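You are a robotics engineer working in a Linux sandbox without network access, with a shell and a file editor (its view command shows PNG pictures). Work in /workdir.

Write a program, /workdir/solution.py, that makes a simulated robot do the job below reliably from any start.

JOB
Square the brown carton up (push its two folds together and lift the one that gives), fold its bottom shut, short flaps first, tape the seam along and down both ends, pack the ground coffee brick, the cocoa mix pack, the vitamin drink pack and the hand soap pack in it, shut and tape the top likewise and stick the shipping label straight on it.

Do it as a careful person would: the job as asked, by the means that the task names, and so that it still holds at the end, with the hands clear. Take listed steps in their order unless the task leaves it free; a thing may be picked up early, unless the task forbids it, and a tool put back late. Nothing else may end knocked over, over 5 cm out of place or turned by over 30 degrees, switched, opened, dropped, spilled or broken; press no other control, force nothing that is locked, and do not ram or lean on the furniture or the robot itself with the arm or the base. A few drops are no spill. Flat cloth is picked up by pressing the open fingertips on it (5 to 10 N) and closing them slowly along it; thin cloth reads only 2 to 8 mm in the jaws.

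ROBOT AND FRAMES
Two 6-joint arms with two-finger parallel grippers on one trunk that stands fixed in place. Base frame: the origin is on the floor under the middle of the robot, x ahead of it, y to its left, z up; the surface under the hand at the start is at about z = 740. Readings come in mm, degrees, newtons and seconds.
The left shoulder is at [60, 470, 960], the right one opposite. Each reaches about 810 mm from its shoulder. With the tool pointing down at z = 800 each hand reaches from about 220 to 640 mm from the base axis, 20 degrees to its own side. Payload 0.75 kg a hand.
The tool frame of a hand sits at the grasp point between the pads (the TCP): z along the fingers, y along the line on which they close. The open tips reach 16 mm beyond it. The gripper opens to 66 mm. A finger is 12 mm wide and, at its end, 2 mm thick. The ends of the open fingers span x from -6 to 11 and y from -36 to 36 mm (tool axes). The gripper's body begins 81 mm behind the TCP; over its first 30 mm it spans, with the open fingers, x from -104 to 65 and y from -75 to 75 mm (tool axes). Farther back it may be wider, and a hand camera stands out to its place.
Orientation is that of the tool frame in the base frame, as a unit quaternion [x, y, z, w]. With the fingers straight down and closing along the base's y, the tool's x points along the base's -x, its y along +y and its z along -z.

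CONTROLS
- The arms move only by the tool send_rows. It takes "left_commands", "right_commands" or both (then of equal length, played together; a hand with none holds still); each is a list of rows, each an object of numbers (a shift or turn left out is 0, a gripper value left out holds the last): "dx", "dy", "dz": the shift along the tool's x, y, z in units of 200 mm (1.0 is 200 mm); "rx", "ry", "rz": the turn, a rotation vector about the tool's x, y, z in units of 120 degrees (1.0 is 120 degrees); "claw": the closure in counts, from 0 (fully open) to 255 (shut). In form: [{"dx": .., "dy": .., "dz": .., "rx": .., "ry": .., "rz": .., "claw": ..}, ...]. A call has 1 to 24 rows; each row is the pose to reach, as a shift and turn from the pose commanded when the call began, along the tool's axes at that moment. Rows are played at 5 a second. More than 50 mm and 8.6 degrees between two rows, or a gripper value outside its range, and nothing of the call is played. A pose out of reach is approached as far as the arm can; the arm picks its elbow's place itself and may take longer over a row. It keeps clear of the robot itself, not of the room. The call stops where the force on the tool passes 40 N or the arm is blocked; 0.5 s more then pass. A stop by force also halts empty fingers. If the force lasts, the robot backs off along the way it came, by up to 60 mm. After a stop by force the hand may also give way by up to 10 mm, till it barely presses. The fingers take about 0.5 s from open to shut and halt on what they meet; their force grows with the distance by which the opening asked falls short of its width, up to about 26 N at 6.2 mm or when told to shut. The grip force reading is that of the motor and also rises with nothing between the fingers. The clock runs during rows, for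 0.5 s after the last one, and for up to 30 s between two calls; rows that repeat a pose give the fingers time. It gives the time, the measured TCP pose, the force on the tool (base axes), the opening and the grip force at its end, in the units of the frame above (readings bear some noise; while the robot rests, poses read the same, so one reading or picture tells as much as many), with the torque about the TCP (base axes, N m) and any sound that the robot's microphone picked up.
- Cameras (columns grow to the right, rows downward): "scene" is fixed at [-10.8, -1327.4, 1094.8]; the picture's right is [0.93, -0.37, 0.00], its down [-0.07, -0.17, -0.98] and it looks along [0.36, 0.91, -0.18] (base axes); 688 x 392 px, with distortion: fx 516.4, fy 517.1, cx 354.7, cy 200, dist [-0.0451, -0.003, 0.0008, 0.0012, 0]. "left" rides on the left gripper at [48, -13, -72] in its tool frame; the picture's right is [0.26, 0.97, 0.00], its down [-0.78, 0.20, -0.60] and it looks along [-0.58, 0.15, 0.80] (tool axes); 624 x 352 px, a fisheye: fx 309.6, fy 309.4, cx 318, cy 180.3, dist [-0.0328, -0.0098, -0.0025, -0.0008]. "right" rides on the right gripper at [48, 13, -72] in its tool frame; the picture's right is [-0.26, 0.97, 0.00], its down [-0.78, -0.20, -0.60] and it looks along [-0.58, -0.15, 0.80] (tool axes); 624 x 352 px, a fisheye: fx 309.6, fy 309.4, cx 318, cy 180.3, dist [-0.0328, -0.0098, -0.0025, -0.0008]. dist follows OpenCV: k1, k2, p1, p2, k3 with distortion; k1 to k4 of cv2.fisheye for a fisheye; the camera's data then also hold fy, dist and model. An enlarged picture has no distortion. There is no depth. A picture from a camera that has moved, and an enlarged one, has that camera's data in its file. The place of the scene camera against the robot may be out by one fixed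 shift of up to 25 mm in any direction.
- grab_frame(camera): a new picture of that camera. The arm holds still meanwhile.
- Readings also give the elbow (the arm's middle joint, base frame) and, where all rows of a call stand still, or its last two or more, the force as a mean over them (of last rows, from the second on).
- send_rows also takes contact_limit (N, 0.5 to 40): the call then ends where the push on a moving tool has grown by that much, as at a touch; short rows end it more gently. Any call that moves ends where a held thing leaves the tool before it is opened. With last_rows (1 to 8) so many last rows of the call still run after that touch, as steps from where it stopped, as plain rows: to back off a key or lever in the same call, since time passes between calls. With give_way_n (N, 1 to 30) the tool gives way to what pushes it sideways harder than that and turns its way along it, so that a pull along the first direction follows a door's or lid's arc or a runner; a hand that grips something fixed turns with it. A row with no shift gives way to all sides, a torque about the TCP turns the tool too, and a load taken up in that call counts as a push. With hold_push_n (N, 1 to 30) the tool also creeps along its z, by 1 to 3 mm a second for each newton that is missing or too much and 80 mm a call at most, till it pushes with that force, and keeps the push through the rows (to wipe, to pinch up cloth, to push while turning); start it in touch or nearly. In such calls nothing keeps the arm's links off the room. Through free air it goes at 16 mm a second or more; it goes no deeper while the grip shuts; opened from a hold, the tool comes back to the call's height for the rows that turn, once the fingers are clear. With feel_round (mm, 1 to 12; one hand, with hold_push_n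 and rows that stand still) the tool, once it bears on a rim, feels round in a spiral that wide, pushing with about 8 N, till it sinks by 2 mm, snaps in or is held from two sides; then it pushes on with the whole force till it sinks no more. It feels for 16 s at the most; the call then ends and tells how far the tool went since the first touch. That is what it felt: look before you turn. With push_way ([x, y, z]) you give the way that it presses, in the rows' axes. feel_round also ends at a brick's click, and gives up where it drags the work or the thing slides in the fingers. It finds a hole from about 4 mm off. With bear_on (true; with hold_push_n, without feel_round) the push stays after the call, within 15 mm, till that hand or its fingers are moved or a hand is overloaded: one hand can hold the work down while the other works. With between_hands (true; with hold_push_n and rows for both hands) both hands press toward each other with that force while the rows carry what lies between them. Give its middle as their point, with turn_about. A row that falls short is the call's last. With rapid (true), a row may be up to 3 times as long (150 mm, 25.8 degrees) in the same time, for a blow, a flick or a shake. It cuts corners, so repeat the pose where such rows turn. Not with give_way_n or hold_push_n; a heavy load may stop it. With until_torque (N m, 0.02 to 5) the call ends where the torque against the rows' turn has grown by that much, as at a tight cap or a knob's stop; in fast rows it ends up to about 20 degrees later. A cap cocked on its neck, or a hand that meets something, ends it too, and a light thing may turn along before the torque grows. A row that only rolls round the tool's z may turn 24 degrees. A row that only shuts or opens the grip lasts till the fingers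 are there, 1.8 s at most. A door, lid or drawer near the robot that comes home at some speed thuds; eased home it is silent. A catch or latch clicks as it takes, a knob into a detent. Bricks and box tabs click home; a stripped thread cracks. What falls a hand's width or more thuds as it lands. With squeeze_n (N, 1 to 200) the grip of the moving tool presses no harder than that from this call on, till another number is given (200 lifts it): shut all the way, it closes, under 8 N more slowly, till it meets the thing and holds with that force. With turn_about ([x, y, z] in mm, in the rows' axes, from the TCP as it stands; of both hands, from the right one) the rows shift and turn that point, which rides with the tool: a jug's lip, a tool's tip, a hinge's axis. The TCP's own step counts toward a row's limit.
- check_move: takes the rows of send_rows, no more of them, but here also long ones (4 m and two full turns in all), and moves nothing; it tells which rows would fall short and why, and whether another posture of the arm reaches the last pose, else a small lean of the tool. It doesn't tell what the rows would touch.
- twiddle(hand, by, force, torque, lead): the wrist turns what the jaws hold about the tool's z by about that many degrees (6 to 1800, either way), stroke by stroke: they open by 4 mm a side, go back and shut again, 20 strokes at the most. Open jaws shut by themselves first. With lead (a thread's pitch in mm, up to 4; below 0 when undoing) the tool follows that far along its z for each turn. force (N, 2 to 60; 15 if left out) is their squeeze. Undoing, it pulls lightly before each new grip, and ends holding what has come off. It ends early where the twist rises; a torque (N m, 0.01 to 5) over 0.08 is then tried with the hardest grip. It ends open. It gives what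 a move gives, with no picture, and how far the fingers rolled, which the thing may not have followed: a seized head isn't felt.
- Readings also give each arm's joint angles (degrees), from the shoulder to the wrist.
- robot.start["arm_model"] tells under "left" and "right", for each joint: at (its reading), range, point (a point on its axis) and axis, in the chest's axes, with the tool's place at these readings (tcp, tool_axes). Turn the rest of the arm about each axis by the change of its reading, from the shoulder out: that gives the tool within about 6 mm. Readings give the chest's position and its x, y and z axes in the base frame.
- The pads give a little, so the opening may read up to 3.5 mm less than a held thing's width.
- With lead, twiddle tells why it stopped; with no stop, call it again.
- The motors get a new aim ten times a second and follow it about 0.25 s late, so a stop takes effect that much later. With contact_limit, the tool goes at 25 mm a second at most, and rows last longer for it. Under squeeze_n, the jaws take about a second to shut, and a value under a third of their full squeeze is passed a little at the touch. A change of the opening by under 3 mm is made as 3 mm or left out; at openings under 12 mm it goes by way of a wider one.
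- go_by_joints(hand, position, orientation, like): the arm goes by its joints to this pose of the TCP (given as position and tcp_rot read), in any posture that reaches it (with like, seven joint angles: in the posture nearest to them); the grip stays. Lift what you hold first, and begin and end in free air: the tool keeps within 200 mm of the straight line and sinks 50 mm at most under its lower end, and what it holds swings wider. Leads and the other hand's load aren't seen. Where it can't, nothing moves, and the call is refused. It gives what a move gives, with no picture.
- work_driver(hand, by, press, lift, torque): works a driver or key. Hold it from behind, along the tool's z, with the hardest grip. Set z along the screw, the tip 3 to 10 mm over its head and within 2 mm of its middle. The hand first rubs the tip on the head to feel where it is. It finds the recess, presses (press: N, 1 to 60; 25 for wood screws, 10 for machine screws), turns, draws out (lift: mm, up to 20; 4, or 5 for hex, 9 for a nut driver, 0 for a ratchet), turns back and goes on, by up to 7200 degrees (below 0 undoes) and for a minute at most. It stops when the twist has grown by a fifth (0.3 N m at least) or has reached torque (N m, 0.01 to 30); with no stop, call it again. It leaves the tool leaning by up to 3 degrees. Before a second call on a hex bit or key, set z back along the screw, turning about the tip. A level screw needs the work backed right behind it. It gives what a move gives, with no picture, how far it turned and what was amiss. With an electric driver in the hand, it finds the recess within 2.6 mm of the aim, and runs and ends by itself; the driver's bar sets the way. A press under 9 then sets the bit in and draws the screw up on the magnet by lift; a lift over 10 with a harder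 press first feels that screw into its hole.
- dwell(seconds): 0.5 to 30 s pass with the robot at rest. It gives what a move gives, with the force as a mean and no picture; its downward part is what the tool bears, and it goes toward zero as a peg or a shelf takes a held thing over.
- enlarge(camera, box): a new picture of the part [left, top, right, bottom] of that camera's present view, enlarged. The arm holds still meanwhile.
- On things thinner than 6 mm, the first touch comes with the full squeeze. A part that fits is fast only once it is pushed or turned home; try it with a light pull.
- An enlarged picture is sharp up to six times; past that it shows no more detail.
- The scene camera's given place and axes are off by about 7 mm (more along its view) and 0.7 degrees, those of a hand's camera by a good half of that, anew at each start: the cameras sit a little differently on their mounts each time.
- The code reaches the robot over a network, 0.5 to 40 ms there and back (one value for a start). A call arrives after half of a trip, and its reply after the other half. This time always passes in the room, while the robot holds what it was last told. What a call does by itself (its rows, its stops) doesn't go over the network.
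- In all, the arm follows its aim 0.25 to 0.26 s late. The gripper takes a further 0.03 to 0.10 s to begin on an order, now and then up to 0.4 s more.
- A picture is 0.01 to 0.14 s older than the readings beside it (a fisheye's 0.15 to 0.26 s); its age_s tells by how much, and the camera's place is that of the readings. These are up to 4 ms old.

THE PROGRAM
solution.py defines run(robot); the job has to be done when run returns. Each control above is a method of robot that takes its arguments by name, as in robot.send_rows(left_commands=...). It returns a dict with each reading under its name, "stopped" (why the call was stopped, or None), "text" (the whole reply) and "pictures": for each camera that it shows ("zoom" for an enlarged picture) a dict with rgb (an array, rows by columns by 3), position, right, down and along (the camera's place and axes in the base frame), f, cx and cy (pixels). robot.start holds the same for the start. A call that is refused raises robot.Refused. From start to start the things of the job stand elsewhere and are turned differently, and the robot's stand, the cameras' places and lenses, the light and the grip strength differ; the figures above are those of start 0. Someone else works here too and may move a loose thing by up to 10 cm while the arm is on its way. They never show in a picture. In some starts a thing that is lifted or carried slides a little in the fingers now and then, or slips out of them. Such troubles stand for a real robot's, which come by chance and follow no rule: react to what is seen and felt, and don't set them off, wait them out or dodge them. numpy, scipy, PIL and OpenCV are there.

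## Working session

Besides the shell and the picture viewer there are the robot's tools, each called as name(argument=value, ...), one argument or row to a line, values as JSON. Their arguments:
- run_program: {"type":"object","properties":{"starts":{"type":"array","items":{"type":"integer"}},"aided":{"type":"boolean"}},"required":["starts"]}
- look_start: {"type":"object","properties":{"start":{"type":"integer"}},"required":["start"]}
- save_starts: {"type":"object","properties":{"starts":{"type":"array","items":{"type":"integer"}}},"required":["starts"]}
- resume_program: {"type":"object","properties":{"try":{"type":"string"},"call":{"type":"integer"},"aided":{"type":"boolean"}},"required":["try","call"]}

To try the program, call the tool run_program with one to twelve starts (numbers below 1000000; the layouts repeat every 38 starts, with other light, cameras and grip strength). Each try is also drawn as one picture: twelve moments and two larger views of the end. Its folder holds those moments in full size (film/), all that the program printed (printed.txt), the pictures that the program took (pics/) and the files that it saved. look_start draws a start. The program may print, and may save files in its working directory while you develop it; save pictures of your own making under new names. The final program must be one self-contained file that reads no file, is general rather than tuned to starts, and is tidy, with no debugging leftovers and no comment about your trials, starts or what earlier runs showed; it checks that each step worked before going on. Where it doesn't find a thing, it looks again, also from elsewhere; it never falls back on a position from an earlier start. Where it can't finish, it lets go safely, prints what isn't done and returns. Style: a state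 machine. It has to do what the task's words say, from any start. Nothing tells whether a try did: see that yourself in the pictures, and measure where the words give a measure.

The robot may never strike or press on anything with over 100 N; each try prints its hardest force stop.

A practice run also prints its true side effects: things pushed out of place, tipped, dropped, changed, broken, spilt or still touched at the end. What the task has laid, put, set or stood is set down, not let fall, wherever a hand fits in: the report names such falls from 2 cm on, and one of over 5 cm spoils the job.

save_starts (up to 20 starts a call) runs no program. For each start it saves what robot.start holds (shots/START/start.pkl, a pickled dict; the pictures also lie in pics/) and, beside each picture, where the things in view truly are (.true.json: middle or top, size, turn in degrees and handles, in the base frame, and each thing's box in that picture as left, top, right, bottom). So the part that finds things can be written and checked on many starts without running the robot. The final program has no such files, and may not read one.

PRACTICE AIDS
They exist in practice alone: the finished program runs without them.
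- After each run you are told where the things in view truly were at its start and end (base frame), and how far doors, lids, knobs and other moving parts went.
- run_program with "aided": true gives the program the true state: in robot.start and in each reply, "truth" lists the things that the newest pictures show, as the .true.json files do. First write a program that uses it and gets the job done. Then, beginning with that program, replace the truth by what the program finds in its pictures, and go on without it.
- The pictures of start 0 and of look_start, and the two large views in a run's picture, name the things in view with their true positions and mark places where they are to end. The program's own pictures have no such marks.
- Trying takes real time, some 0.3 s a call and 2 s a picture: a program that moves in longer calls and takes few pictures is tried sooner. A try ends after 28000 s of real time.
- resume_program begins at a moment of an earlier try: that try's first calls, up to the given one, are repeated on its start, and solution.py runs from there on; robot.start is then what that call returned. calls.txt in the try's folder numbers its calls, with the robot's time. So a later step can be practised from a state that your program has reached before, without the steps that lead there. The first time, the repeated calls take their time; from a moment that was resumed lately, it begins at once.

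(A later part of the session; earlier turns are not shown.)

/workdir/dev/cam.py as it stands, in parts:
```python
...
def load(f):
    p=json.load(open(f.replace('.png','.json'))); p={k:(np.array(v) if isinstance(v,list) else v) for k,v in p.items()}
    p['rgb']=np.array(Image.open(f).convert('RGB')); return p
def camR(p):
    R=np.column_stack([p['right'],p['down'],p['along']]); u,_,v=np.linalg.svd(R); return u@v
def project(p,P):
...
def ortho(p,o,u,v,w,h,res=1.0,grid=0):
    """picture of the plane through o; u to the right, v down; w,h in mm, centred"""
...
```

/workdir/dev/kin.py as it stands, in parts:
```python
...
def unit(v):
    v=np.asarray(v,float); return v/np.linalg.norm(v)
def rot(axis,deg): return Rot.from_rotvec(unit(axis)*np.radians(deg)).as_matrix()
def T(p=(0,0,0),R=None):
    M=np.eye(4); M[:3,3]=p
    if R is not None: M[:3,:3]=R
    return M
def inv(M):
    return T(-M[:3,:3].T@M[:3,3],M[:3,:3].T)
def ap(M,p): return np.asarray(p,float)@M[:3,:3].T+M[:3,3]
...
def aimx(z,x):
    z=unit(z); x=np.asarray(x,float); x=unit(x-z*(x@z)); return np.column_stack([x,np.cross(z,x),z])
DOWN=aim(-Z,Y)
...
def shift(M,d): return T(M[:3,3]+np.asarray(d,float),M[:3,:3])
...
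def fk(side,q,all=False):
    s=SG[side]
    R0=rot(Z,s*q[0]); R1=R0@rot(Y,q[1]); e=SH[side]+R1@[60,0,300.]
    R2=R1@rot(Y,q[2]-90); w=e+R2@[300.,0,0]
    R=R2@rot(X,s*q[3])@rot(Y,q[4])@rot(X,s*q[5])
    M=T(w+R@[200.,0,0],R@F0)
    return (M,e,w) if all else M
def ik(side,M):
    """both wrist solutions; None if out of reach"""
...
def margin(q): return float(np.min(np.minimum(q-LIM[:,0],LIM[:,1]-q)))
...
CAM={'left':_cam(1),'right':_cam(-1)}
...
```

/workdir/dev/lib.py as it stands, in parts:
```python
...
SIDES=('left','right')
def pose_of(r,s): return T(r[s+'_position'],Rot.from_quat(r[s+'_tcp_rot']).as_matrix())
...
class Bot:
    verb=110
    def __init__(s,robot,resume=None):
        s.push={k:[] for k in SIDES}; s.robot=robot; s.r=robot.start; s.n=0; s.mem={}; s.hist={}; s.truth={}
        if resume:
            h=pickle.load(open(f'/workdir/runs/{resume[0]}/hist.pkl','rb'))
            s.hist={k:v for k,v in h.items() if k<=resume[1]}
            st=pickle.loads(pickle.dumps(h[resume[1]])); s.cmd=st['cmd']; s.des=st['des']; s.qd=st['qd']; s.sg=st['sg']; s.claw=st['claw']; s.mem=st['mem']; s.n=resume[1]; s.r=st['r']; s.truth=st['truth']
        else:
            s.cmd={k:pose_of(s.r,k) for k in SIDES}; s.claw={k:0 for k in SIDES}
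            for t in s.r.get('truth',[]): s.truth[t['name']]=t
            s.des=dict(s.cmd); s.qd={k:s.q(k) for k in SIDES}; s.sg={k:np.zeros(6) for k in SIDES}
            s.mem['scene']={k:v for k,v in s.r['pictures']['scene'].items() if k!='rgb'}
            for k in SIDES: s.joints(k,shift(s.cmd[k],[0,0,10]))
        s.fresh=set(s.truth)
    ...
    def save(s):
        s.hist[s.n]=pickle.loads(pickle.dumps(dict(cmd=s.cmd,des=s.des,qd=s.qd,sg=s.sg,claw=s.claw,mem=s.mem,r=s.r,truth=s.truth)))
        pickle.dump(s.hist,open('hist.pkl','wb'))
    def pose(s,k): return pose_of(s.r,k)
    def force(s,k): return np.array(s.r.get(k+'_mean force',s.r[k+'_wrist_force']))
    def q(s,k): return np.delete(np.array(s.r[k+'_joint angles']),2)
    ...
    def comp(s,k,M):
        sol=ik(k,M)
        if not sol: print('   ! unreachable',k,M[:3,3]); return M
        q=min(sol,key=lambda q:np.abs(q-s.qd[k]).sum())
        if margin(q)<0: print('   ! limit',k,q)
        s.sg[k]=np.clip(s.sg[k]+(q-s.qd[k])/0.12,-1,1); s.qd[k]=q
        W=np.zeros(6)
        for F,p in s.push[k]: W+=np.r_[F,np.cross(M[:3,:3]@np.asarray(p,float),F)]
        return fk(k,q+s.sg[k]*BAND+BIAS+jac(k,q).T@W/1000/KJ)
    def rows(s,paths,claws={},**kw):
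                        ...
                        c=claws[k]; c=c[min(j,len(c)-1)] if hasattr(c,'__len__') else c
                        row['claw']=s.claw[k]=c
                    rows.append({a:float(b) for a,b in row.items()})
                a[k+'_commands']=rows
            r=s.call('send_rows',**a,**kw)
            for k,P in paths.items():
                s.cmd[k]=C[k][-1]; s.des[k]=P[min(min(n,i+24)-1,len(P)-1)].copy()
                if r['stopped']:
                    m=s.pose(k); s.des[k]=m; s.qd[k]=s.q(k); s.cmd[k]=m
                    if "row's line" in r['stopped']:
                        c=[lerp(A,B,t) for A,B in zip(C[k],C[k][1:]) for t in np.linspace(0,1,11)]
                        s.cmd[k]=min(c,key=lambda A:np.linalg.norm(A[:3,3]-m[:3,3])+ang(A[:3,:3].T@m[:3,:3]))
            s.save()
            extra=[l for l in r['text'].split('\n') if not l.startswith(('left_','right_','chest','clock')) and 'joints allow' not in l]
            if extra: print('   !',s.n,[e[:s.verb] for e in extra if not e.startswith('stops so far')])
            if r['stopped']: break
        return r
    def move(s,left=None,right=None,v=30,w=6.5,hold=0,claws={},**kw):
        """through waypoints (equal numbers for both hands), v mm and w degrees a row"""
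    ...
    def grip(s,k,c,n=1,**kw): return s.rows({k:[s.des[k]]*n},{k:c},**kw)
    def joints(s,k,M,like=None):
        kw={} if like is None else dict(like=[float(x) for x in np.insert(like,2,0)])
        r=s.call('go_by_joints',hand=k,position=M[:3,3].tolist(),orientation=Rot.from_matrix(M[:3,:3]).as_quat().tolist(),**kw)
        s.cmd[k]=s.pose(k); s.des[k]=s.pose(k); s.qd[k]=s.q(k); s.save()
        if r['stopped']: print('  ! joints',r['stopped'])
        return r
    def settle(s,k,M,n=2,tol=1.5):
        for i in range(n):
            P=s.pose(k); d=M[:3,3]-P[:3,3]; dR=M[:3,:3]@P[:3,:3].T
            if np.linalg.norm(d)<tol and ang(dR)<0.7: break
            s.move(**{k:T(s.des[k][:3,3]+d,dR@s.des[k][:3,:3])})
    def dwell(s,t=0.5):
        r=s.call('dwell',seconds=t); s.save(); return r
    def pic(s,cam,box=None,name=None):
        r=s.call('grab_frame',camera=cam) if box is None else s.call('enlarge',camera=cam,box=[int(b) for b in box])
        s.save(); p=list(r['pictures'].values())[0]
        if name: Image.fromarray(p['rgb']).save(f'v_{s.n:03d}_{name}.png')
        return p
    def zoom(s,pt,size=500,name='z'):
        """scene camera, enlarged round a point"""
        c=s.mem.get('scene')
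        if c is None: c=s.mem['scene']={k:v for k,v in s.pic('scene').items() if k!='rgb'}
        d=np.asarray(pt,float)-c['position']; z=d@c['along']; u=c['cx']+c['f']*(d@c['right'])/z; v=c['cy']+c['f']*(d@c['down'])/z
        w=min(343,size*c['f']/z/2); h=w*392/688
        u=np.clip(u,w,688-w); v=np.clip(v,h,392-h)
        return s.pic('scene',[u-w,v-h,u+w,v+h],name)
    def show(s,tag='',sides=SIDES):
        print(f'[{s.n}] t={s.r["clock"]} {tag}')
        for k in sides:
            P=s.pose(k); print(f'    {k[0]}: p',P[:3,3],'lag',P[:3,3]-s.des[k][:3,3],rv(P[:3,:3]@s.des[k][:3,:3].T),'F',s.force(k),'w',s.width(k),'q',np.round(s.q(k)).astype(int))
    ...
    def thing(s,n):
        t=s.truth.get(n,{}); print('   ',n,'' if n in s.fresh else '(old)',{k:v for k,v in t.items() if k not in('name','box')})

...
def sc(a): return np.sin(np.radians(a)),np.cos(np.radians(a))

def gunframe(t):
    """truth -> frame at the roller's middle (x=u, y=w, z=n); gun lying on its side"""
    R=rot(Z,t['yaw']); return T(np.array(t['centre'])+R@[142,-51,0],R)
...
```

View /workdir/pics/s.png

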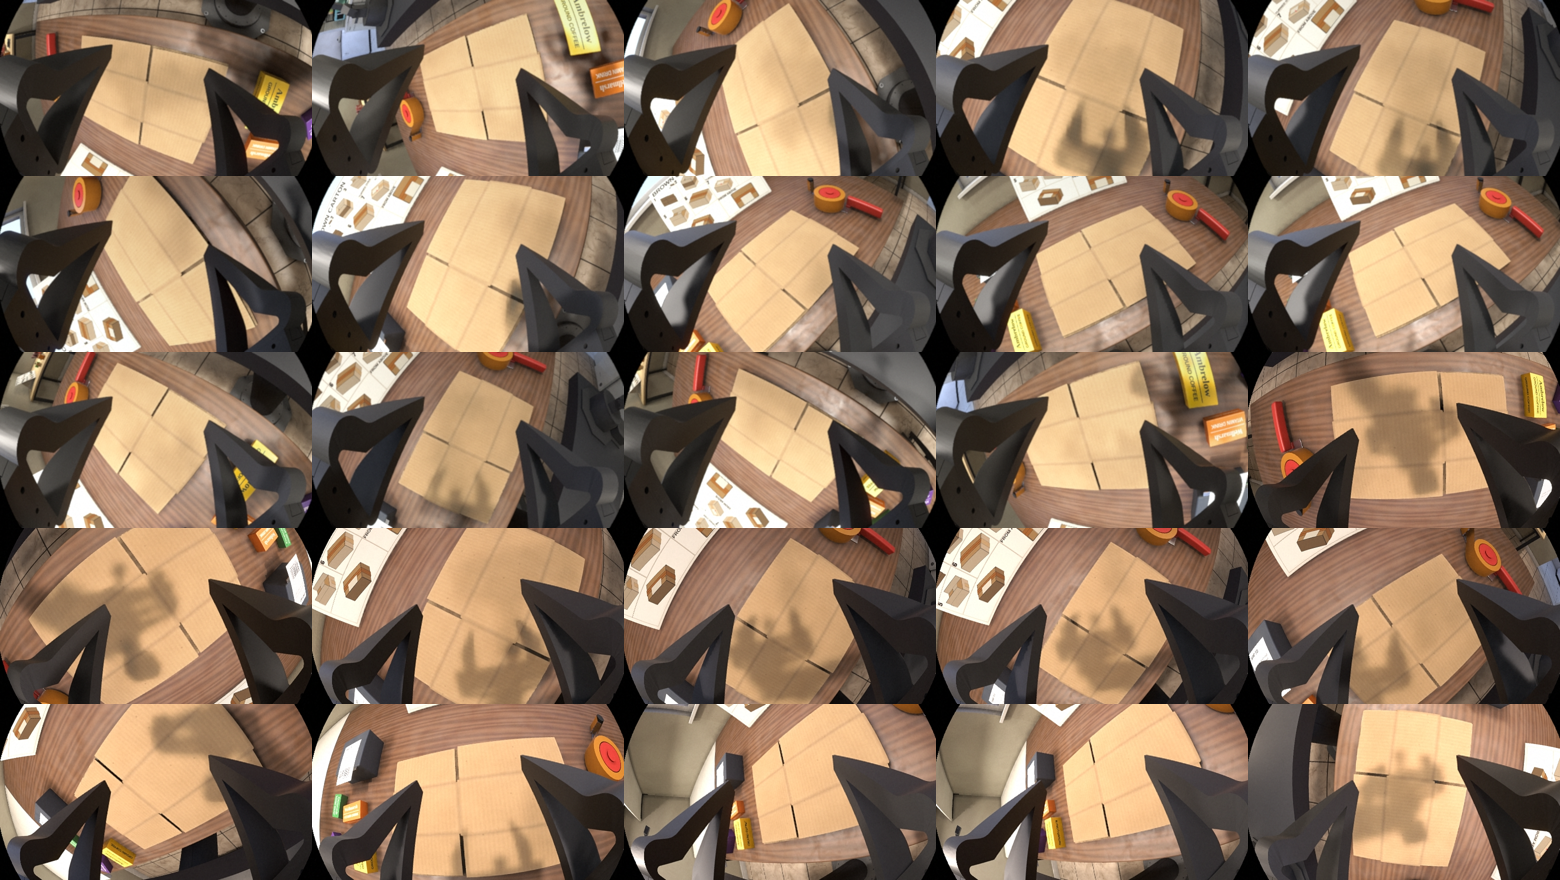

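```bash
cd /workdir; mkdir -p an; cat > an/cal1.py <<'E'
import sys; sys.path.insert(0,'/workdir/dev')
from lib import *
from cam import *
from scipy.optimize import least_squares
from scipy.ndimage import map_coordinates, gaussian_filter
L=pickle.load(open('/workdir/runs/015_start18/log.pkl','rb'))
C=T([420,-135,740],rot(Z,-90))
def zt(a): return 7+np.clip((a+110)/150,0,1)*5.3
def segs():
    S=[]
    def seg(a0,b0,a1,b1): S.append(np.array([[a0,b0,zt(a0)],[a1,b1,zt(a1)]]))
    # counter-clockwise: inside on the left
    seg(-105,-123,34,-123); seg(46,-127,255,-127); seg(260,-45,260,45); seg(255,127,46,127); seg(34,123,-105,123); seg(-110,45,-110,-45)
    seg(257,-125,257,-55);seg(257,55,257,125);seg(-107,121,-107,52);seg(-107,-52,-107,-121)
    seg(37,-120,37,-55);seg(43,-55,43,-120);seg(37,55,37,120);seg(43,120,43,55)
    return S
def pts(S,step=6):
    P=[];D=[];I=[]
    for i,s in enumerate(S):
        n=int(np.linalg.norm(s[1]-s[0])/step)+1
        for t in (np.arange(n)+.5)/n: P.append(s[0]+t*(s[1]-s[0])); D.append(unit(s[1]-s[0])); I.append(i)
    return ap(C,np.array(P)),np.array(D)@C[:3,:3].T,np.array(I)
def moved(p,x):
    R=Rot.from_rotvec(np.radians(x[3:])).as_matrix()@camR(p)
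    return dict(p,position=p['position']+x[:3],right=R[:,0],down=R[:,1],along=R[:,2])
masks={}
for k in SIDES:
    m=np.percentile([l['p']['rgb'].max(2) for l in L if l['k']==k],75,axis=0)<115
    masks[k]=cv2.dilate(m.astype(np.uint8),np.ones((9,9)))
def measure(p,g,mask,P,D,R):
    uv=project(p,P); t=project(p,P+D)-uv; t/=np.linalg.norm(t,axis=1,keepdims=True); n=np.stack([-t[:,1],t[:,0]],1)
    s=np.arange(-R-1,R+1.01,.5); Q=uv[:,None]+s[None,:,None]*n[:,None]
    v=sum(map_coordinates(g,[Q[...,1]+k*t[:,1:2],Q[...,0]+k*t[:,0:1]],order=1,mode='nearest') for k in(-1,0,1))/3
    bad=map_coordinates(mask,[Q[...,1],Q[...,0]],order=0,cval=1)>0
    d=(v[:,:-2]-v[:,2:]); d[bad[:,1:-1]]=0
    j=np.clip(d.argmax(1),1,d.shape[1]-2); i=np.arange(len(j)); a,b,c=d[i,j-1],d[i,j],d[i,j+1]
    off=s[1:-1][j]+.25*np.clip((a-c)/np.minimum(a-2*b+c,-1e-9),-1,1)
    ok=(b>6)&~bad[:,len(s)//2]&(a!=0)&(c!=0)
    return uv+off[:,None]*n,n,ok
if __name__=='__main__':
    P,D,I=pts(segs()); out=[]; ims=[]
    for l in L:
        p=l['p']; rgb=p['rgb'].astype(np.float32); g=gaussian_filter(rgb[...,1],.6); x=np.zeros(6)
        for R in(30,30,18,10,6,4,3,3):
            use=(I<10)|(R<7)
            m,n,ok=measure(moved(p,x),g,masks[l['k']],P,D,R); ok&=use
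            f=lambda x:np.r_[((project(moved(p,x),P[ok])-m[ok])*n[ok]).sum(1),x[:3]*R/60,x[3:]*R/100]
            x=least_squares(f,x,loss='cauchy',f_scale=R/6).x
        r=((project(moved(p,x),P)-m)*n).sum(1)
        out.append(dict(x=x,m=m,n=n,ok=ok)); print(l['k'][0],x,ok.sum(),round(np.median(abs(r[ok])),2),np.round(np.delete(l['r'][l['k']+'_joint angles'],2)).astype(int))
    pickle.dump(out,open('/workdir/an/cal1.pkl','wb'))
    for i in(0,3,45,66):
        p=moved(L[i]['p'],out[i]['x']); ims.append(ortho(p,ap(C,[75,0,11]),C[:3,0],-C[:3,1],420,300,.5,25))
    Image.fromarray(np.vstack([np.hstack(ims[:2]),np.hstack(ims[2:])])).save('/workdir/pics/s.png')
E
python3 an/cal1.py | awk 'NR%3==1'
```

```text
l [-0.8  1.  -5.3  1.3 -2.5 -2.2] 186 0.11 [59 38 59 29 68 45]
l [ 3.6 -2.1 -4.9  1.4 -1.6 -2. ] 200 0.27 [41 52 39 46 92  5]
l [-7.   0.4 -5.9  1.4 -3.  -2.4] 137 0.07 [63 40 69 42 27 76]
l [-9.  -2.2 -4.   1.9 -3.2 -1.8] 121 0.13 [ 59  53  44  11  34 153]
l [-7.7 -2.6 -4.4  2.1 -3.  -1.5] 183 0.15 [ 60  48  46  10  32 154]
l [-3.3  1.9 -3.4  1.3 -3.1 -2.2] 173 0.09 [ 75  49  54 -10  37 110]
l [-8.9 -2.9 -0.5  1.3 -3.5 -1.9] 206 0.1 [ 75  54  42 140 -43   9]
l [-10.4  -3.9  -0.8   1.6  -3.6  -1.5] 201 0.11 [  80   33   77  -77   36 -109]
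l [-10.   -4.5   0.9   1.7  -3.3  -1.2] 214 0.12 [  84   42   60  -68   60 -110]
l [-10.2  -4.7   1.    1.8  -3.3  -1.3] 213 0.13 [  84   43   61  -68   60 -110]
l [-1.6 -0.2 -6.8  1.1 -2.7 -2. ] 194 0.13 [  47   29   78 -128  -60 -142]
l [-5.5 -1.9 -3.4  1.4 -3.2 -0.7] 213 0.17 [  54   48   31 -161  -54  -25]
l [-0.   0.2 -4.4  0.5 -3.1 -1.5] 177 0.08 [  68   40   45 -165  -70 -105]
l [ 7.5 -2.2 -5.2  0.7 -1.7 -1.6] 169 0.24 [  49   54   31 -149  -93 -162]
r [-12.8   6.8 -15.6  -1.7  -5.4   0.2] 182 0.11 [ 29  28  74  15 104  20]
r [-11.4   7.9 -14.9  -2.4  -5.    0.1] 151 0.07 [26 22 94 31 74 33]
r [-7.   8.8 -4.6  1.2 -3.8  3.5] 137 0.12 [ 54  32  80 -39  89 -63]
r [-5.3  6.2 -2.  -0.2 -4.2  2.2] 152 0.07 [  42   38   53  -32  103 -100]
r [-5.8  6.6 -1.3 -0.3 -4.3  1.9] 185 0.12 [  42   34   52  -31  102 -100]
r [-5.5  9.  -0.4  0.1 -3.7  2.6] 134 0.07 [  52   44   48  -43  102 -114]
r [ 0.8  8.6 -3.2 -2.3 -3.   2. ] 170 0.3 [  16   14  100    8   58 -133]
r [-5.7 16.9 -1.8  0.8  0.3  5.1] 167 0.11 [ 53   3 129 -77  44 -70]
r [-4.9 12.6  4.3 -0.6 -3.4  2.9] 198 0.19 [  22  -27  163   -3  -14 -131]
r [-5.  12.7  3.6 -0.7 -3.5  3. ] 196 0.19 [  22  -27  163   -2  -14 -131]
r [ -7.2   8.9 -11.8  -2.2  -4.5  -0.6] 198 0.15 [29 18 81 28 77 93]
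r [-9.  10.2 -2.3  0.2 -4.9  0.5] 207 0.14 [ 49   4  90   2  57 128]
r [-7.4  0.3  2.4 -4.2 -0.7 -1.3] 179 0.16 [ 56  20  78 140 -86  79]
r [-16.1  -1.4  -0.5  -4.6   0.4   0. ] 148 0.16 [ 36  32  70 163 -83  86]
```

View /workdir/pics/s.png

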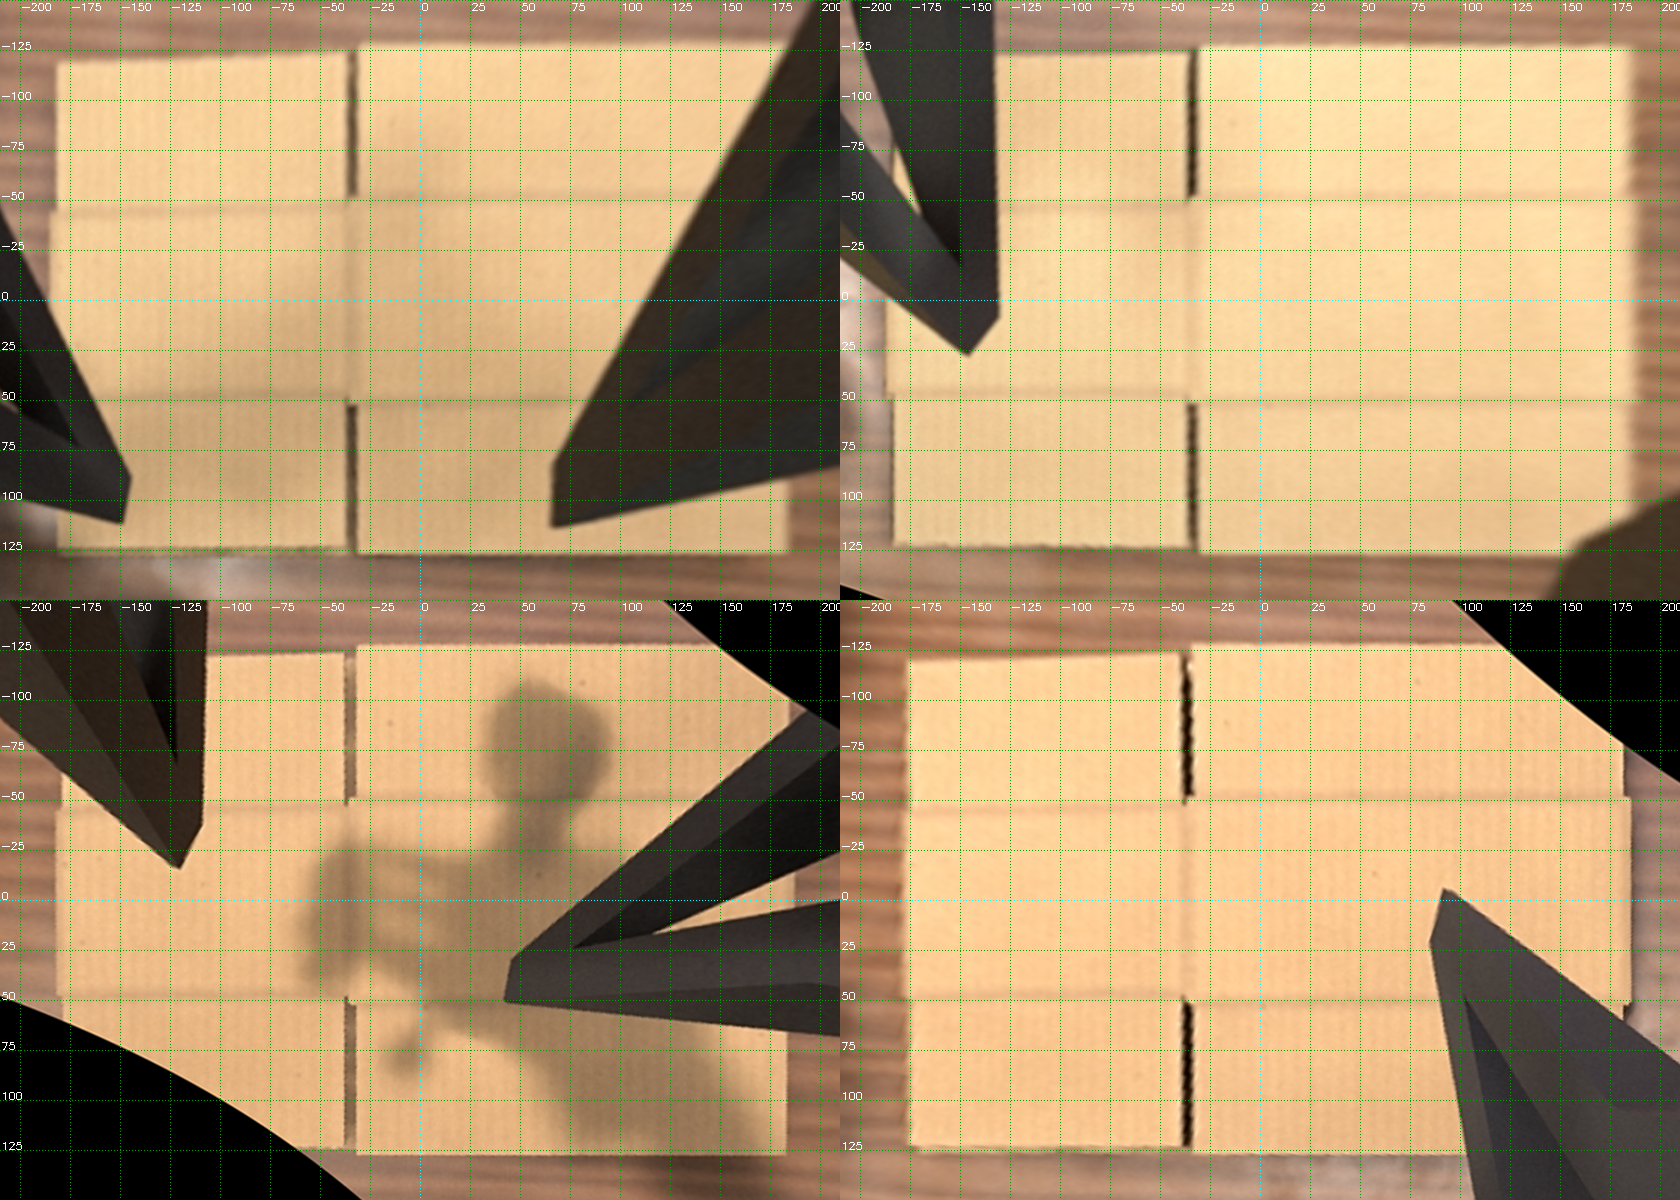

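```bash
cd /workdir; cat > an/cal2.py <<'E'
from cal1 import *
np.set_printoptions(precision=2)
O=pickle.load(open('/workdir/an/cal1.pkl','rb'))
P,D,I=pts(segs())
def grav(k,q):
    """gravity torque shape at the joints (N m) for assumed masses"""
    M,e,w=fk(k,q,True); s=SG[k]; R0=rot(Z,s*q[0]); R2=R0@rot(Y,q[1]+q[2]-90); R3=R2@rot(X,s*q[3])
    A=[s*Z,R0@Y,R0@Y,s*R2@X,R3@Y,s*M[:3,2]]; Pt=[SH[k],SH[k],e,w,w,w]
    ms=[(1,.8,SH[k]*.35+e*.65),(2,.75,e*.45+w*.55),(5,.9,ap(M,[-8,0,-125]))]
    return np.array([sum(m*9.81*A[j]@np.cross((c-Pt[j])/1000,-Z) for i,m,c in ms if i>=j) for j in range(6)])
def se(x): return T(x[:3],Rot.from_rotvec(np.radians(x[3:])).as_matrix())
for k in SIDES:
    idx=[i for i,l in enumerate(L) if l['k']==k]
    Q=[];Cm=[];Cr=[];W=[]
    for i in idx:
        r=L[i]['r']; q0=np.delete(r[k+'_joint angles'],2); q=min(ik(k,pose_of(r,k)) or [q0],key=lambda q:abs(q-q0).sum()); Q.append(q0 if abs(q-q0).max()>.3 else q*.5+q0*.5)
        p=moved(L[i]['p'],O[i]['x']); Cm.append(T(p['position'],camR(p))); Cr.append(inv(pose_of(r,k))@T(L[i]['p']['position'],camR(L[i]['p'])))
    Q=np.array(Q); G=np.array([grav(k,q) for q in Q]); C0=Cr[0]
    print(k,'cam in tool',C0[:3,3],np.std([c[:3,3] for c in Cr],0),rv(C0[:3,:3].T@CAM[k][:3,:3]))
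    for name,use in (('offsets',[0]),('+flex',[0,1]),('+play',[0,2]),('+flex+play',[0,1,2]),('+flex+play+gain',[0,1,2,3]),('+flex+play+base',[0,1,2,4]),('all',[0,1,2,3,4])):
        def model(x):
            a=np.zeros((5,6)); a[use]=x[6:].reshape(-1,6)
            return [se(a[4])@fk(k,q+a[0]+a[1]*g+a[2]*np.tanh(g/.05)+a[3]*q/100)@C0@se(x[:6]) for q,g in zip(Q,G)]
        def res(x):
            r=[]
            for A,B in zip(model(x),Cm):
                tgt=ap(inv(B),[420,-200,750]); r.append(np.r_[(ap(A,tgt)-[420,-200,750])*2,rv(A[:3,:3]@B[:3,:3].T)*4])
            return np.r_[np.ravel(r),x*.03]
        s=least_squares(res,np.zeros(6+6*len(use)),loss='soft_l1',f_scale=2); r=s.fun[:6*len(Q)].reshape(-1,6)/[2,2,2,4,4,4]
        print(' ',name,'median|err|',np.median(abs(r),0),'max',abs(r).max(0)); print('    cam',s.x[:6],*s.x[6:].reshape(-1,6))
E
cd an; time python3 cal2.py
```

```text
left cam in tool [ 47.99 -12.43 -72.1 ] [0.2  0.37 0.22] [-0.13 -0.11  0.16]
  offsets median|err| [0.26 0.4  0.38 0.15 0.14 0.05] max [3.16 6.63 9.96 1.15 1.6  0.58]
    cam [ 0.48  2.87  0.51  0.1  -0.47  0.26] [ 0.61  0.18 -0.11 -2.44  0.37 -0.89]
  +flex median|err| [0.26 0.35 0.24 0.14 0.11 0.06] max [3.08 6.71 9.95 1.19 1.56 0.63]
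    cam [ 0.5   3.12 -0.16  0.06 -0.45  0.27] [ 0.6   0.57  0.82 -2.42  0.38 -0.93] [ 0.   -0.02 -0.27 -0.26  0.02  0.55]
  +play median|err| [0.28 0.36 0.36 0.16 0.14 0.05] max [ 3.29  6.75 10.03  1.16  1.6   0.6 ]
    cam [ 0.5   2.9   0.55  0.09 -0.46  0.27] [ 0.61  0.09 -0.05 -2.44  0.36 -0.96] [-0.    0.09 -0.05 -0.03 -0.03  0.15]
  +flex+play median|err| [0.27 0.34 0.24 0.16 0.11 0.05] max [3.04 6.65 9.87 1.18 1.55 0.62]
    cam [ 0.53  3.13 -0.1   0.06 -0.44  0.27] [ 0.6   0.27  0.5  -2.4   0.38 -0.94] [ 0.   -0.02 -0.31 -0.43  0.02 -4.7 ] [-0.    0.27  0.5   0.07  0.01  0.3 ]
  +flex+play+gain median|err| [0.23 0.29 0.23 0.16 0.11 0.06] max [3.02 6.85 9.72 1.2  1.57 0.64]
    cam [ 0.46  3.1  -0.49  0.09 -0.44  0.27] [ 0.72  0.45  0.39 -2.41  0.38 -0.91] [-0.   -0.07 -0.23 -0.35  0.01 -4.9 ] [-0.    0.45  0.39  0.06  0.02  0.27] [-0.19  0.24 -0.1   0.   -0.14  0.01]
  +flex+play+base median|err| [0.28 0.33 0.36 0.06 0.09 0.06] max [ 4.    7.24 10.06  0.91  1.23  0.45]
    cam [ 0.64  4.39 -1.81  0.24 -0.46  0.12] [-0.44  0.28  0.7  -2.39  0.37 -0.94] [ -0.     0.01  -0.28   0.07   0.2  -13.05] [-0.    0.28  0.7   0.08 -0.    0.78] [-1.23 -9.59  3.38 -0.48 -0.33 -1.13]
  all median|err| [0.26 0.3  0.27 0.07 0.08 0.06] max [3.96 7.37 9.4  0.86 1.14 0.49]
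    cam [ 0.7   4.62 -2.78  0.22 -0.46  0.1 ] [-0.49  0.41  0.98 -2.39  0.38 -0.95] [ 0.   -0.07 -0.27 -0.01  0.14 -7.47] [-0.    0.41  0.98  0.08  0.    0.43] [-0.02  0.3  -0.42  0.   -0.06 -0.01] [ -1.3  -10.26   0.97  -0.45  -0.31  -1.2 ]
right cam in tool [ 49.17  13.38 -71.67] [0.71 0.54 0.42] [-0.22  0.   -0.08]
  offsets median|err| [0.78 1.11 1.11 0.24 0.59 0.17] max [4.61 8.49 7.75 0.89 1.79 0.59]
    cam [ 2.71 -1.05  2.74 -0.32  0.51 -0.21] [ 1.86 -0.14  0.89 -2.99 -3.27  1.97]
  +flex median|err| [0.5  0.89 0.36 0.32 0.44 0.1 ] max [6.02 6.48 1.66 1.07 1.2  1.06]
    cam [ 1.75 -2.78  5.49 -0.28  0.47  0.41] [ 2.11 -2.25  1.41 -3.34 -3.22  1.61] [-0.    0.19 -0.01  1.59  0.66  9.08]
  +play median|err| [0.49 1.23 1.03 0.35 0.58 0.12] max [5.59 7.33 6.41 1.05 2.16 0.97]
    cam [ 2.59 -0.47  1.98 -0.33  0.39 -0.32] [ 1.89  0.05  0.35 -3.1  -3.22  2.  ] [-0.    0.05  0.35  0.09 -0.34  0.35]
  +flex+play median|err| [0.45 0.92 0.38 0.35 0.42 0.07] max [6.03 6.53 1.66 1.09 1.19 1.13]
    cam [ 1.82 -2.72  5.48 -0.31  0.46  0.44] [ 2.12 -1.06  0.73 -3.36 -3.22  1.64] [ 0.    0.19 -0.02  1.96  0.51 60.98] [-0.   -1.16  0.73 -0.12  0.02 -2.9 ]
  +flex+play+gain median|err| [0.35 0.5  0.3  0.27 0.41 0.2 ] max [6.19 7.56 2.58 1.06 1.03 0.85]
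    cam [ 1.29 -3.25  7.12 -0.48  0.46  0.66] [ 1.4  -1.19  0.48 -3.29 -3.17  1.46] [ 0.    0.13  0.16  0.91  0.34 68.38] [-0.   -1.24  0.48 -0.08 -0.15 -3.43] [ 1.83  1.04  0.23 -0.04 -0.35  0.02]
  +flex+play+base median|err| [0.29 0.45 0.29 0.1  0.18 0.09] max [5.19 8.09 1.91 0.89 0.86 0.65]
    cam [ 0.33 -2.69  4.73 -0.61  0.19  0.43] [ 2.82 -0.22  0.05 -3.26 -3.26  0.62] [-0.    0.02 -0.07 -0.2   0.17 18.41] [-0.   -0.22  0.05  0.02 -0.04 -0.96] [-0.13 -4.29 -5.11 -0.4   0.12 -1.64]
  all median|err| [0.33 0.32 0.27 0.1  0.16 0.08] max [5.51 8.15 1.8  0.87 0.93 0.65]
    cam [ 0.28 -3.    5.76 -0.63  0.18  0.44] [ 2.25 -0.37  0.22 -3.2  -3.25  0.56] [-0.    0.07 -0.11 -0.31  0.27 15.3 ] [-0.   -0.37  0.22  0.05 -0.04 -0.78] [ 0.53 -0.31  0.02 -0.07 -0.04 -0.02] [-0.11 -2.94 -4.14 -0.35 -0.02 -1.32]
real	1m33.827s
user	1m37.670s
sys	0m0.396s
```

```bash
cd /workdir
cat > an/cal3.py <<'E'
from cal1 import *
np.set_printoptions(precision=2)
O=pickle.load(open('/workdir/an/cal1.pkl','rb'))
def se(x): return T(x[:3],Rot.from_rotvec(np.radians(x[3:])).as_matrix())
out={}
for k in SIDES:
    idx=[i for i,l in enumerate(L) if l['k']==k]
    Q=[np.delete(L[i]['r'][k+'_joint angles'],2) for i in idx]; Cm=[T(p['position'],camR(p)) for p in [moved(L[i]['p'],O[i]['x']) for i in idx]]
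    B0=T(SH[k])
    def res(x):
        r=[]; base=B0@se(x[12:18])@inv(B0)
        for q,B in zip(Q,Cm):
            A=base@fk(k,q+x[6:12])@CAM[k]@se(x[:6])
            tgt=ap(inv(B),[420,-200,750]); r.append(np.r_[(ap(A,tgt)-[420,-200,750])*2,rv(A[:3,:3]@B[:3,:3].T)*4])
        return np.r_[np.ravel(r),x/np.r_[3,3,3,.4,.4,.4,[3]*6,4,4,4,.5,.5,.5]]
    s=least_squares(res,np.zeros(18),loss='cauchy',f_scale=1.5); r=s.fun[:6*len(Q)].reshape(-1,6)/[2,2,2,4,4,4]; x=s.x
    print(k,np.median(abs(r),0),x[:6],x[6:12],x[12:]); print(np.round(np.linalg.norm(r[:,:3],axis=1),1))
    out[k]=dict(off=x[6:12],base=B0@se(x[12:18])@inv(B0),cam=CAM[k]@se(x[:6]))
pickle.dump(out,open('/workdir/dev/cal18.pkl','wb'))
E
cd an; python3 cal3.py; cd ..; python3 - <<'E'
import json,glob
print(sorted({t['foot_top_z'][0] for f in glob.glob('/workdir/shots/*/pics/*.true.json') for t in json.load(open(f))['things'] if 'foot_top_z' in t}))
E
```

```text
left [0.31 0.27 0.4  0.06 0.08 0.06] [ 1.06  4.15 -1.46  0.29 -0.24 -0.16] [ 0.66  0.12  0.32 -2.4   0.37 -1.09] [ 2.25 -2.52 -0.5  -0.09 -0.15 -0.02]
[ 0.7  0.6  1.6  0.3  0.5  1.3  1.   0.6  0.8  0.5  2.2  0.3  0.4  0.7  1.6  0.3  1.4  0.6  0.7  0.8  0.4  0.4  0.5  0.1  1.   0.8  0.8  0.7  0.2  1.   1.2
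  0.8  0.5  1.   0.9  0.4  0.4  1.8  1.6  1.6  1.1 13.7]
right [0.4  0.47 0.28 0.11 0.21 0.05] [ 0.21 -3.66  4.25 -0.35  0.32  0.23] [ 1.03 -0.04 -0.27 -3.27 -3.27  0.82] [-12.74   1.21  -1.43  -0.32   0.06   0.03]
[1.  0.6 0.6 1.1 0.5 0.8 0.4 0.7 0.5 0.7 0.8 0.7 1.2 0.3 0.8 0.5 1.  1.  2.  0.4 0.7 1.  2.2 9.5 2.5 2.  1.7 2.8 2.1 0.8 0.9 1.1 0.7 0.7 1.1 1.8 1.9 0.5 0.3
 0.2 0.7 0.5]
[740.0, 814.0]
```

```bash
cd /workdir; python3 - <<'E'
import sys; sys.path.insert(0,'dev')
from lib import *
cal=pickle.load(open('dev/cal18.pkl','rb')); st=pickle.load(open('shots/18/start.pkl','rb'))
for k in SIDES:
    c=cal[k]; q=np.delete(st[k+'_joint angles'],2); print(k,'start',fk(k,q)[:3,3],st[k+'_position'],(c['base']@fk(k,q+c['off']))[:3,3]-fk(k,q)[:3,3])
    for p in ([350,100,800],[450,-100,800],[450,100,800],[450,300,800],[450,-300,800],[350,-470,800],[350,470,800],[550,470,800],[550,-470,800]):
        s=ik(k,T(p,DOWN))
        if s: q=s[0]; print('  ',p,(c['base']@fk(k,q+c['off']))[:3,3]-p)
print(st['arm_model']['right'])
L=pickle.load(open('runs/015_start18/log.pkl','rb'))
for l in L[42::4]:
    k=l['k'];r=l['r']; q=np.delete(r[k+'_joint angles'],2); M=fk(k,q); print(M[:3,3]-r[k+'_position'], ap(inv(M),l['p']['position']), (M@CAM[k])[:3,3]-l['p']['position'])
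E
```

```text
left start [427.4 235.  986. ] [427.2, 235.4, 986.2] [ 1.8  1.6 -1.5]
   [350, 100, 800] [ 1.6  0.9 -1.4]
   [450, 100, 800] [ 1.2  0.5 -1.4]
   [450, 300, 800] [-0.2  0.  -1.2]
   [350, 470, 800] [-1.3 -1.2 -1.2]
   [550, 470, 800] [-0.8 -1.4 -1.5]
right start [ 374.3 -186.6 1022.4] [373.9, -186.7, 1023.0] [-1.1  7.5 -1.2]
   [450, -100, 800] [-3.2  9.4 -1.6]
   [450, -300, 800] [-0.3  5.6 -0.9]
   [350, -470, 800] [ 0.9 -0.2 -0.2]
   [550, -470, 800] [0.5 0.2 0.2]
{'at': [42.02, 13.08, 0.0, 80.01, 0.1, 87.73, 41.89], 'range': [[-175.0, 175.0], [-104.0, 70.0], [0.0, 0.0], [2.0, 178.0], [-175.0, 175.0], [-105.0, 126.0], [-175.0, 175.0]], 'point': [[60.0, -470.0, -48.0], [60.0, -470.0, 0.0], [60.0, -470.0, 0.0], [153.5, -385.7, 278.7], [301.9, -252.0, 267.9], [376.1, -185.2, 262.5], [374.9, -186.1, 157.8]], 'axis': [[0.0, 0.0, 1.0], [-0.6694, 0.7429, 0.0], [0.0, 0.0, 0.0], [-0.6694, 0.7429, 0.0], [0.7418, 0.6684, -0.054], [-0.6693, 0.743, 0.0017], [-0.0118, -0.0083, -0.9999]], 'slides': [False, False, False, False, False, False, False], 'tcp': [373.8, -186.8, 62.8], 'tool_axes': [[-0.9999, -0.0014, 0.011], [-0.0014, 1.0, -0.0083], [-0.011, -0.0083, -0.9999]]}
[ 0.3  0.2 -0.4] [ 49.7  13.4 -71.9] [ 1.6 -0.1 -0.8]
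[ 0.3  0.3 -0.3] [ 48.9  14.2 -72.5] [ 1.5  0.  -0.4]
[ 0.5  0.1 -0.2] [ 47.1  13.8 -72.8] [ 1.3 -0.7 -0.2]
[ 0.5 -0.2 -0.7] [ 47.   13.5 -73.4] [ 1.3 -0.9 -0.8]
[ 0.   0.4 -0.7] [ 47.3  12.9 -72.6] [ 0.8 -0.3 -0.4]
[ 0.2  0.4 -0.2] [ 47.3  13.6 -72.7] [ 1.2  0.1 -0.1]
[0.5 0.3 0.4] [ 46.9  13.3 -73.3] [1.7 0.  0.2]
[0.6 0.3 0.3] [ 48.3  11.2 -72.5] [1.8 0.1 0.2]
[ 0.3  0.2 -0.2] [ 48.5  11.6 -72.3] [ 1.5 -0.2 -0.2]
[ 0.6 -0.1 -0.6] [ 47.3  13.  -73.5] [ 1.3 -0.7 -0.7]
[0.6 0.3 0.3] [ 47.3  13.6 -72.1] [ 1.  -0.1  0.1]
```

```bash
cd /workdir
python3 - <<'E'
s=open('dev/lib.py').read()
s=s.replace("def __init__(s,robot,resume=None):\n","def __init__(s,robot,resume=None,cal=None):\n        s.cal=pickle.load(open(f'/workdir/dev/cal{cal}.pkl','rb')) if cal is not None else {k:dict(off=np.zeros(6),base=np.eye(4),cam=CAM[k]) for k in SIDES}\n")
s=s.replace("for k in SIDES: s.joints(k,shift(s.cmd[k],[0,0,10]))","for k in SIDES: s.joints(k,shift(s.pose(k),[0,0,10]))")
s=s.replace("    def pose(s,k): return pose_of(s.r,k)\n","""    def read(s,k): return pose_of(s.r,k)
    def pose(s,k): return s.cal[k]['base']@fk(k,s.q(k)+s.cal[k]['off'])
    def ik(s,k,M): return [q-s.cal[k]['off'] for q in ik(k,inv(s.cal[k]['base'])@M)]
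""")
s=s.replace("""        sol=ik(k,M)
        if not sol: print('   ! unreachable',k,M[:3,3]); return M""","""        sol=s.ik(k,M)
        if not sol: print('   ! unreachable',k,M[:3,3]); return M""")
s=s.replace("m=s.pose(k); s.des[k]=m; s.qd[k]=s.q(k); s.cmd[k]=m","m=s.read(k); s.des[k]=s.pose(k); s.qd[k]=s.q(k); s.cmd[k]=m")
s=s.replace("""        kw={} if like is None else dict(like=[float(x) for x in np.insert(like,2,0)])
""","""        sol=[q for q in s.ik(k,M) if margin(q)>0]; like=min(sol,key=lambda q:np.abs(q-(s.q(k) if like is None else like)).sum()); M=fk(k,like)
        kw=dict(like=[float(x) for x in np.insert(like,2,0)])
""")
s=s.replace("s.cmd[k]=s.pose(k); s.des[k]=s.pose(k); s.qd[k]=s.q(k); s.save()","s.cmd[k]=s.read(k); s.des[k]=s.pose(k); s.qd[k]=s.q(k); s.save()")
s=s.replace("""        if name: Image""","""        if cam!='scene' and box is None:
            C=s.pose(cam)@s.cal[cam]['cam']; p.update(position=C[:3,3],right=C[:3,0],down=C[:3,1],along=C[:3,2])
        if name: Image""")
open('dev/lib.py','w').write(s)
E
cat > dev/exp.py <<'E'
from lib import *
def run(robot):
    b=Bot(robot,cal=18); b.verb=160
    t=dict(centre=[439,-526,769.],yaw=10)
    for lam,u,dz in ((0,-36,-10),(20,-38,-10),(38,-40,-11),(20,-70,-10)):
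        G=gunframe(t); s,c=sc(lam)
        H=T([u-142,34,dz],aimx([s,0,-c],X)); M=G@H
        b.joints('right',shift(M,[0,0,90]),like=[-20,20,120,0,60,0] if lam<30 else None)
        b.move(right=M,v=15); b.settle('right',M); b.show(f'at {lam} {u}',['right']); print(M[:3,3])
        b.grip('right',255); b.push['right']=[(np.array([0,0,4.]),H[:3,:3].T@[30-u,24,0])]
        b.move(right=shift(M,[0,0,40]),v=8,hold=3); b.show('up',['right']); print(b.r['right_ft_torque'],b.r['right_grip_force']); b.pic('right',name='r'); b.thing('red tape gun')
        b.dwell(3); b.zoom(M[:3,3]+[50,0,30],450); b.pic('right'); b.thing('red tape gun')
        b.push['right']=[]
        b.move(right=M,v=8); b.grip('right',0); b.move(right=shift(M,[0,0,90])); b.pic('right'); t=b.truth['red tape gun']; b.thing('red tape gun')
E
```

```text
(no output)
```

run_program(
  starts=[18],
  aided=true,
)

```text
start 18: the program ran to its end; ended at 65 s after 54 calls; force stops 0; side effects: none; picture: runs/016_start18/film.png
truly, at the start (base frame, mm): brown carton middle [420.0, -135.0, 742.0], turned -90.0 degrees; ground coffee brick middle [335.0, 60.0, 760.0], turned 0.0 degrees; brown carton inside top [375.0, -135.0, 818.0], turned -90.0 degrees; cocoa mix pack middle [321.0, 220.0, 758.0], turned 137.0 degrees; vitamin drink pack middle [428.0, 107.0, 755.0], turned -84.0 degrees; hand soap pack middle [451.0, 198.0, 755.0], turned 174.0 degrees; shipping label middle [545.0, 100.0, 815.0], turned -90.0 degrees; brown carton front bottom flap middle [331.0, -135.0, 742.0], turned to 0.0 degrees (shut 90.0, open 0.0); brown carton left bottom flap middle [335.0, -100.0, 748.0], turned to 0.0 degrees (shut 90.0, open 0.0); label feeder middle [571.0, 100.0, 777.0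], turned -90.0 degrees; brown carton left wall middle [420.0, -100.0, 748.0], turned to 2.0 degrees (shut 90.0, open 0.0); brown carton back bottom flap middle [331.0, -285.0, 751.0], turned to 0.0 degrees (shut 90.0, open 0.0); brown carton back wall middle [420.0, -285.0, 751.0], turned to 178.0 degrees (shut 90.0, open 0.0); brown carton right bottom flap middle [335.0, -320.0, 744.0], turned to -0.0 degrees (shut 90.0, open 0.0); brown carton left top flap middle [505.0, -100.0, 748.0], turned to 0.0 degrees (shut 90.0, open 0.0); brown carton front top flap middle [509.0, -135.0, 742.0], turned to 0.0 degrees (shut 90.0, open 0.0)
truly, at the end (base frame, mm): brown carton middle [420.0, -135.0, 742.0], turned -90.0 degrees; ground coffee brick middle [335.0, 60.0, 760.0], turned 0.0 degrees; cocoa mix pack middle [321.0, 220.0, 758.0], turned 137.0 degrees; vitamin drink pack middle [428.0, 107.0, 755.0], turned -84.0 degrees; hand soap pack middle [451.0, 198.0, 755.0], turned 174.0 degrees; shipping label middle [545.0, 100.0, 815.0], turned -90.0 degrees; red tape gun middle [450.0, -548.0, 769.0], turned 15.0 degrees; brown carton right wall middle [420.0, -320.0, 744.0], turned to 2.0 degrees (shut 90.0, open 0.0); brown carton right bottom flap middle [335.0, -320.0, 744.0], turned to -0.0 degrees (shut 90.0, open 0.0); label feeder middle [571.0, 100.0, 777.0], turned -90.0 degrees; brown carton right top flap middle [505.0, -320.0, 744.0], turned to -0.0 degrees (shut 90.0, open 0.0); brown carton back wall middle [420.0, -285.0, 751.0], turned to 178.0 degrees (shut 90.0, open 0.0); brown carton back bottom flap middle [331.0, -285.0, 751.0], turned to 0.0 degrees (shut 90.0, open 0.0); brown carton back top flap middle [509.0, -285.0, 751.0], turned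 to 0.0 degrees (shut 90.0, open 0.0); brown carton left wall middle [420.0, -100.0, 748.0], turned to 2.0 degrees (shut 90.0, open 0.0); brown carton left top flap middle [505.0, -100.0, 748.0], turned to 0.0 degrees (shut 90.0, open 0.0)
truly, parts that move: brown carton front bottom flap turns from 90 (shut) to 0 (open) degrees: 0 at the start, 0 to 0 on the way, 0 at the end; brown carton left bottom flap turns from 90 (shut) to 0 (open) degrees: 0 at the start, 0 to 0 on the way, 0 at the end; brown carton left wall turns from 90 (shut) to 0 (open) degrees: 2 at the start, 2 to 2 on the way, 2 at the end; brown carton back bottom flap turns from 90 (shut) to 0 (open) degrees: 0 at the start, 0 to 0 on the way, 0 at the end; brown carton back wall turns from 90 (shut) to 0 (open) degrees: 178 at the start, 178 to 178 on the way, 178 at the end; brown carton right bottom flap turns from 90 (shut) to 0 (open) degrees: -0 at the start, -0 to -0 on the way, -0 at the end; brown carton left top flap turns from 90 (shut) to 0 (open) degrees: 0 at the start, 0 to 0 on the way, 0 at the end; brown carton front top flap turns from 90 (shut) to 0 (open) degrees: 0 at the start, 0 to 0 on the way, 0 at the end
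```

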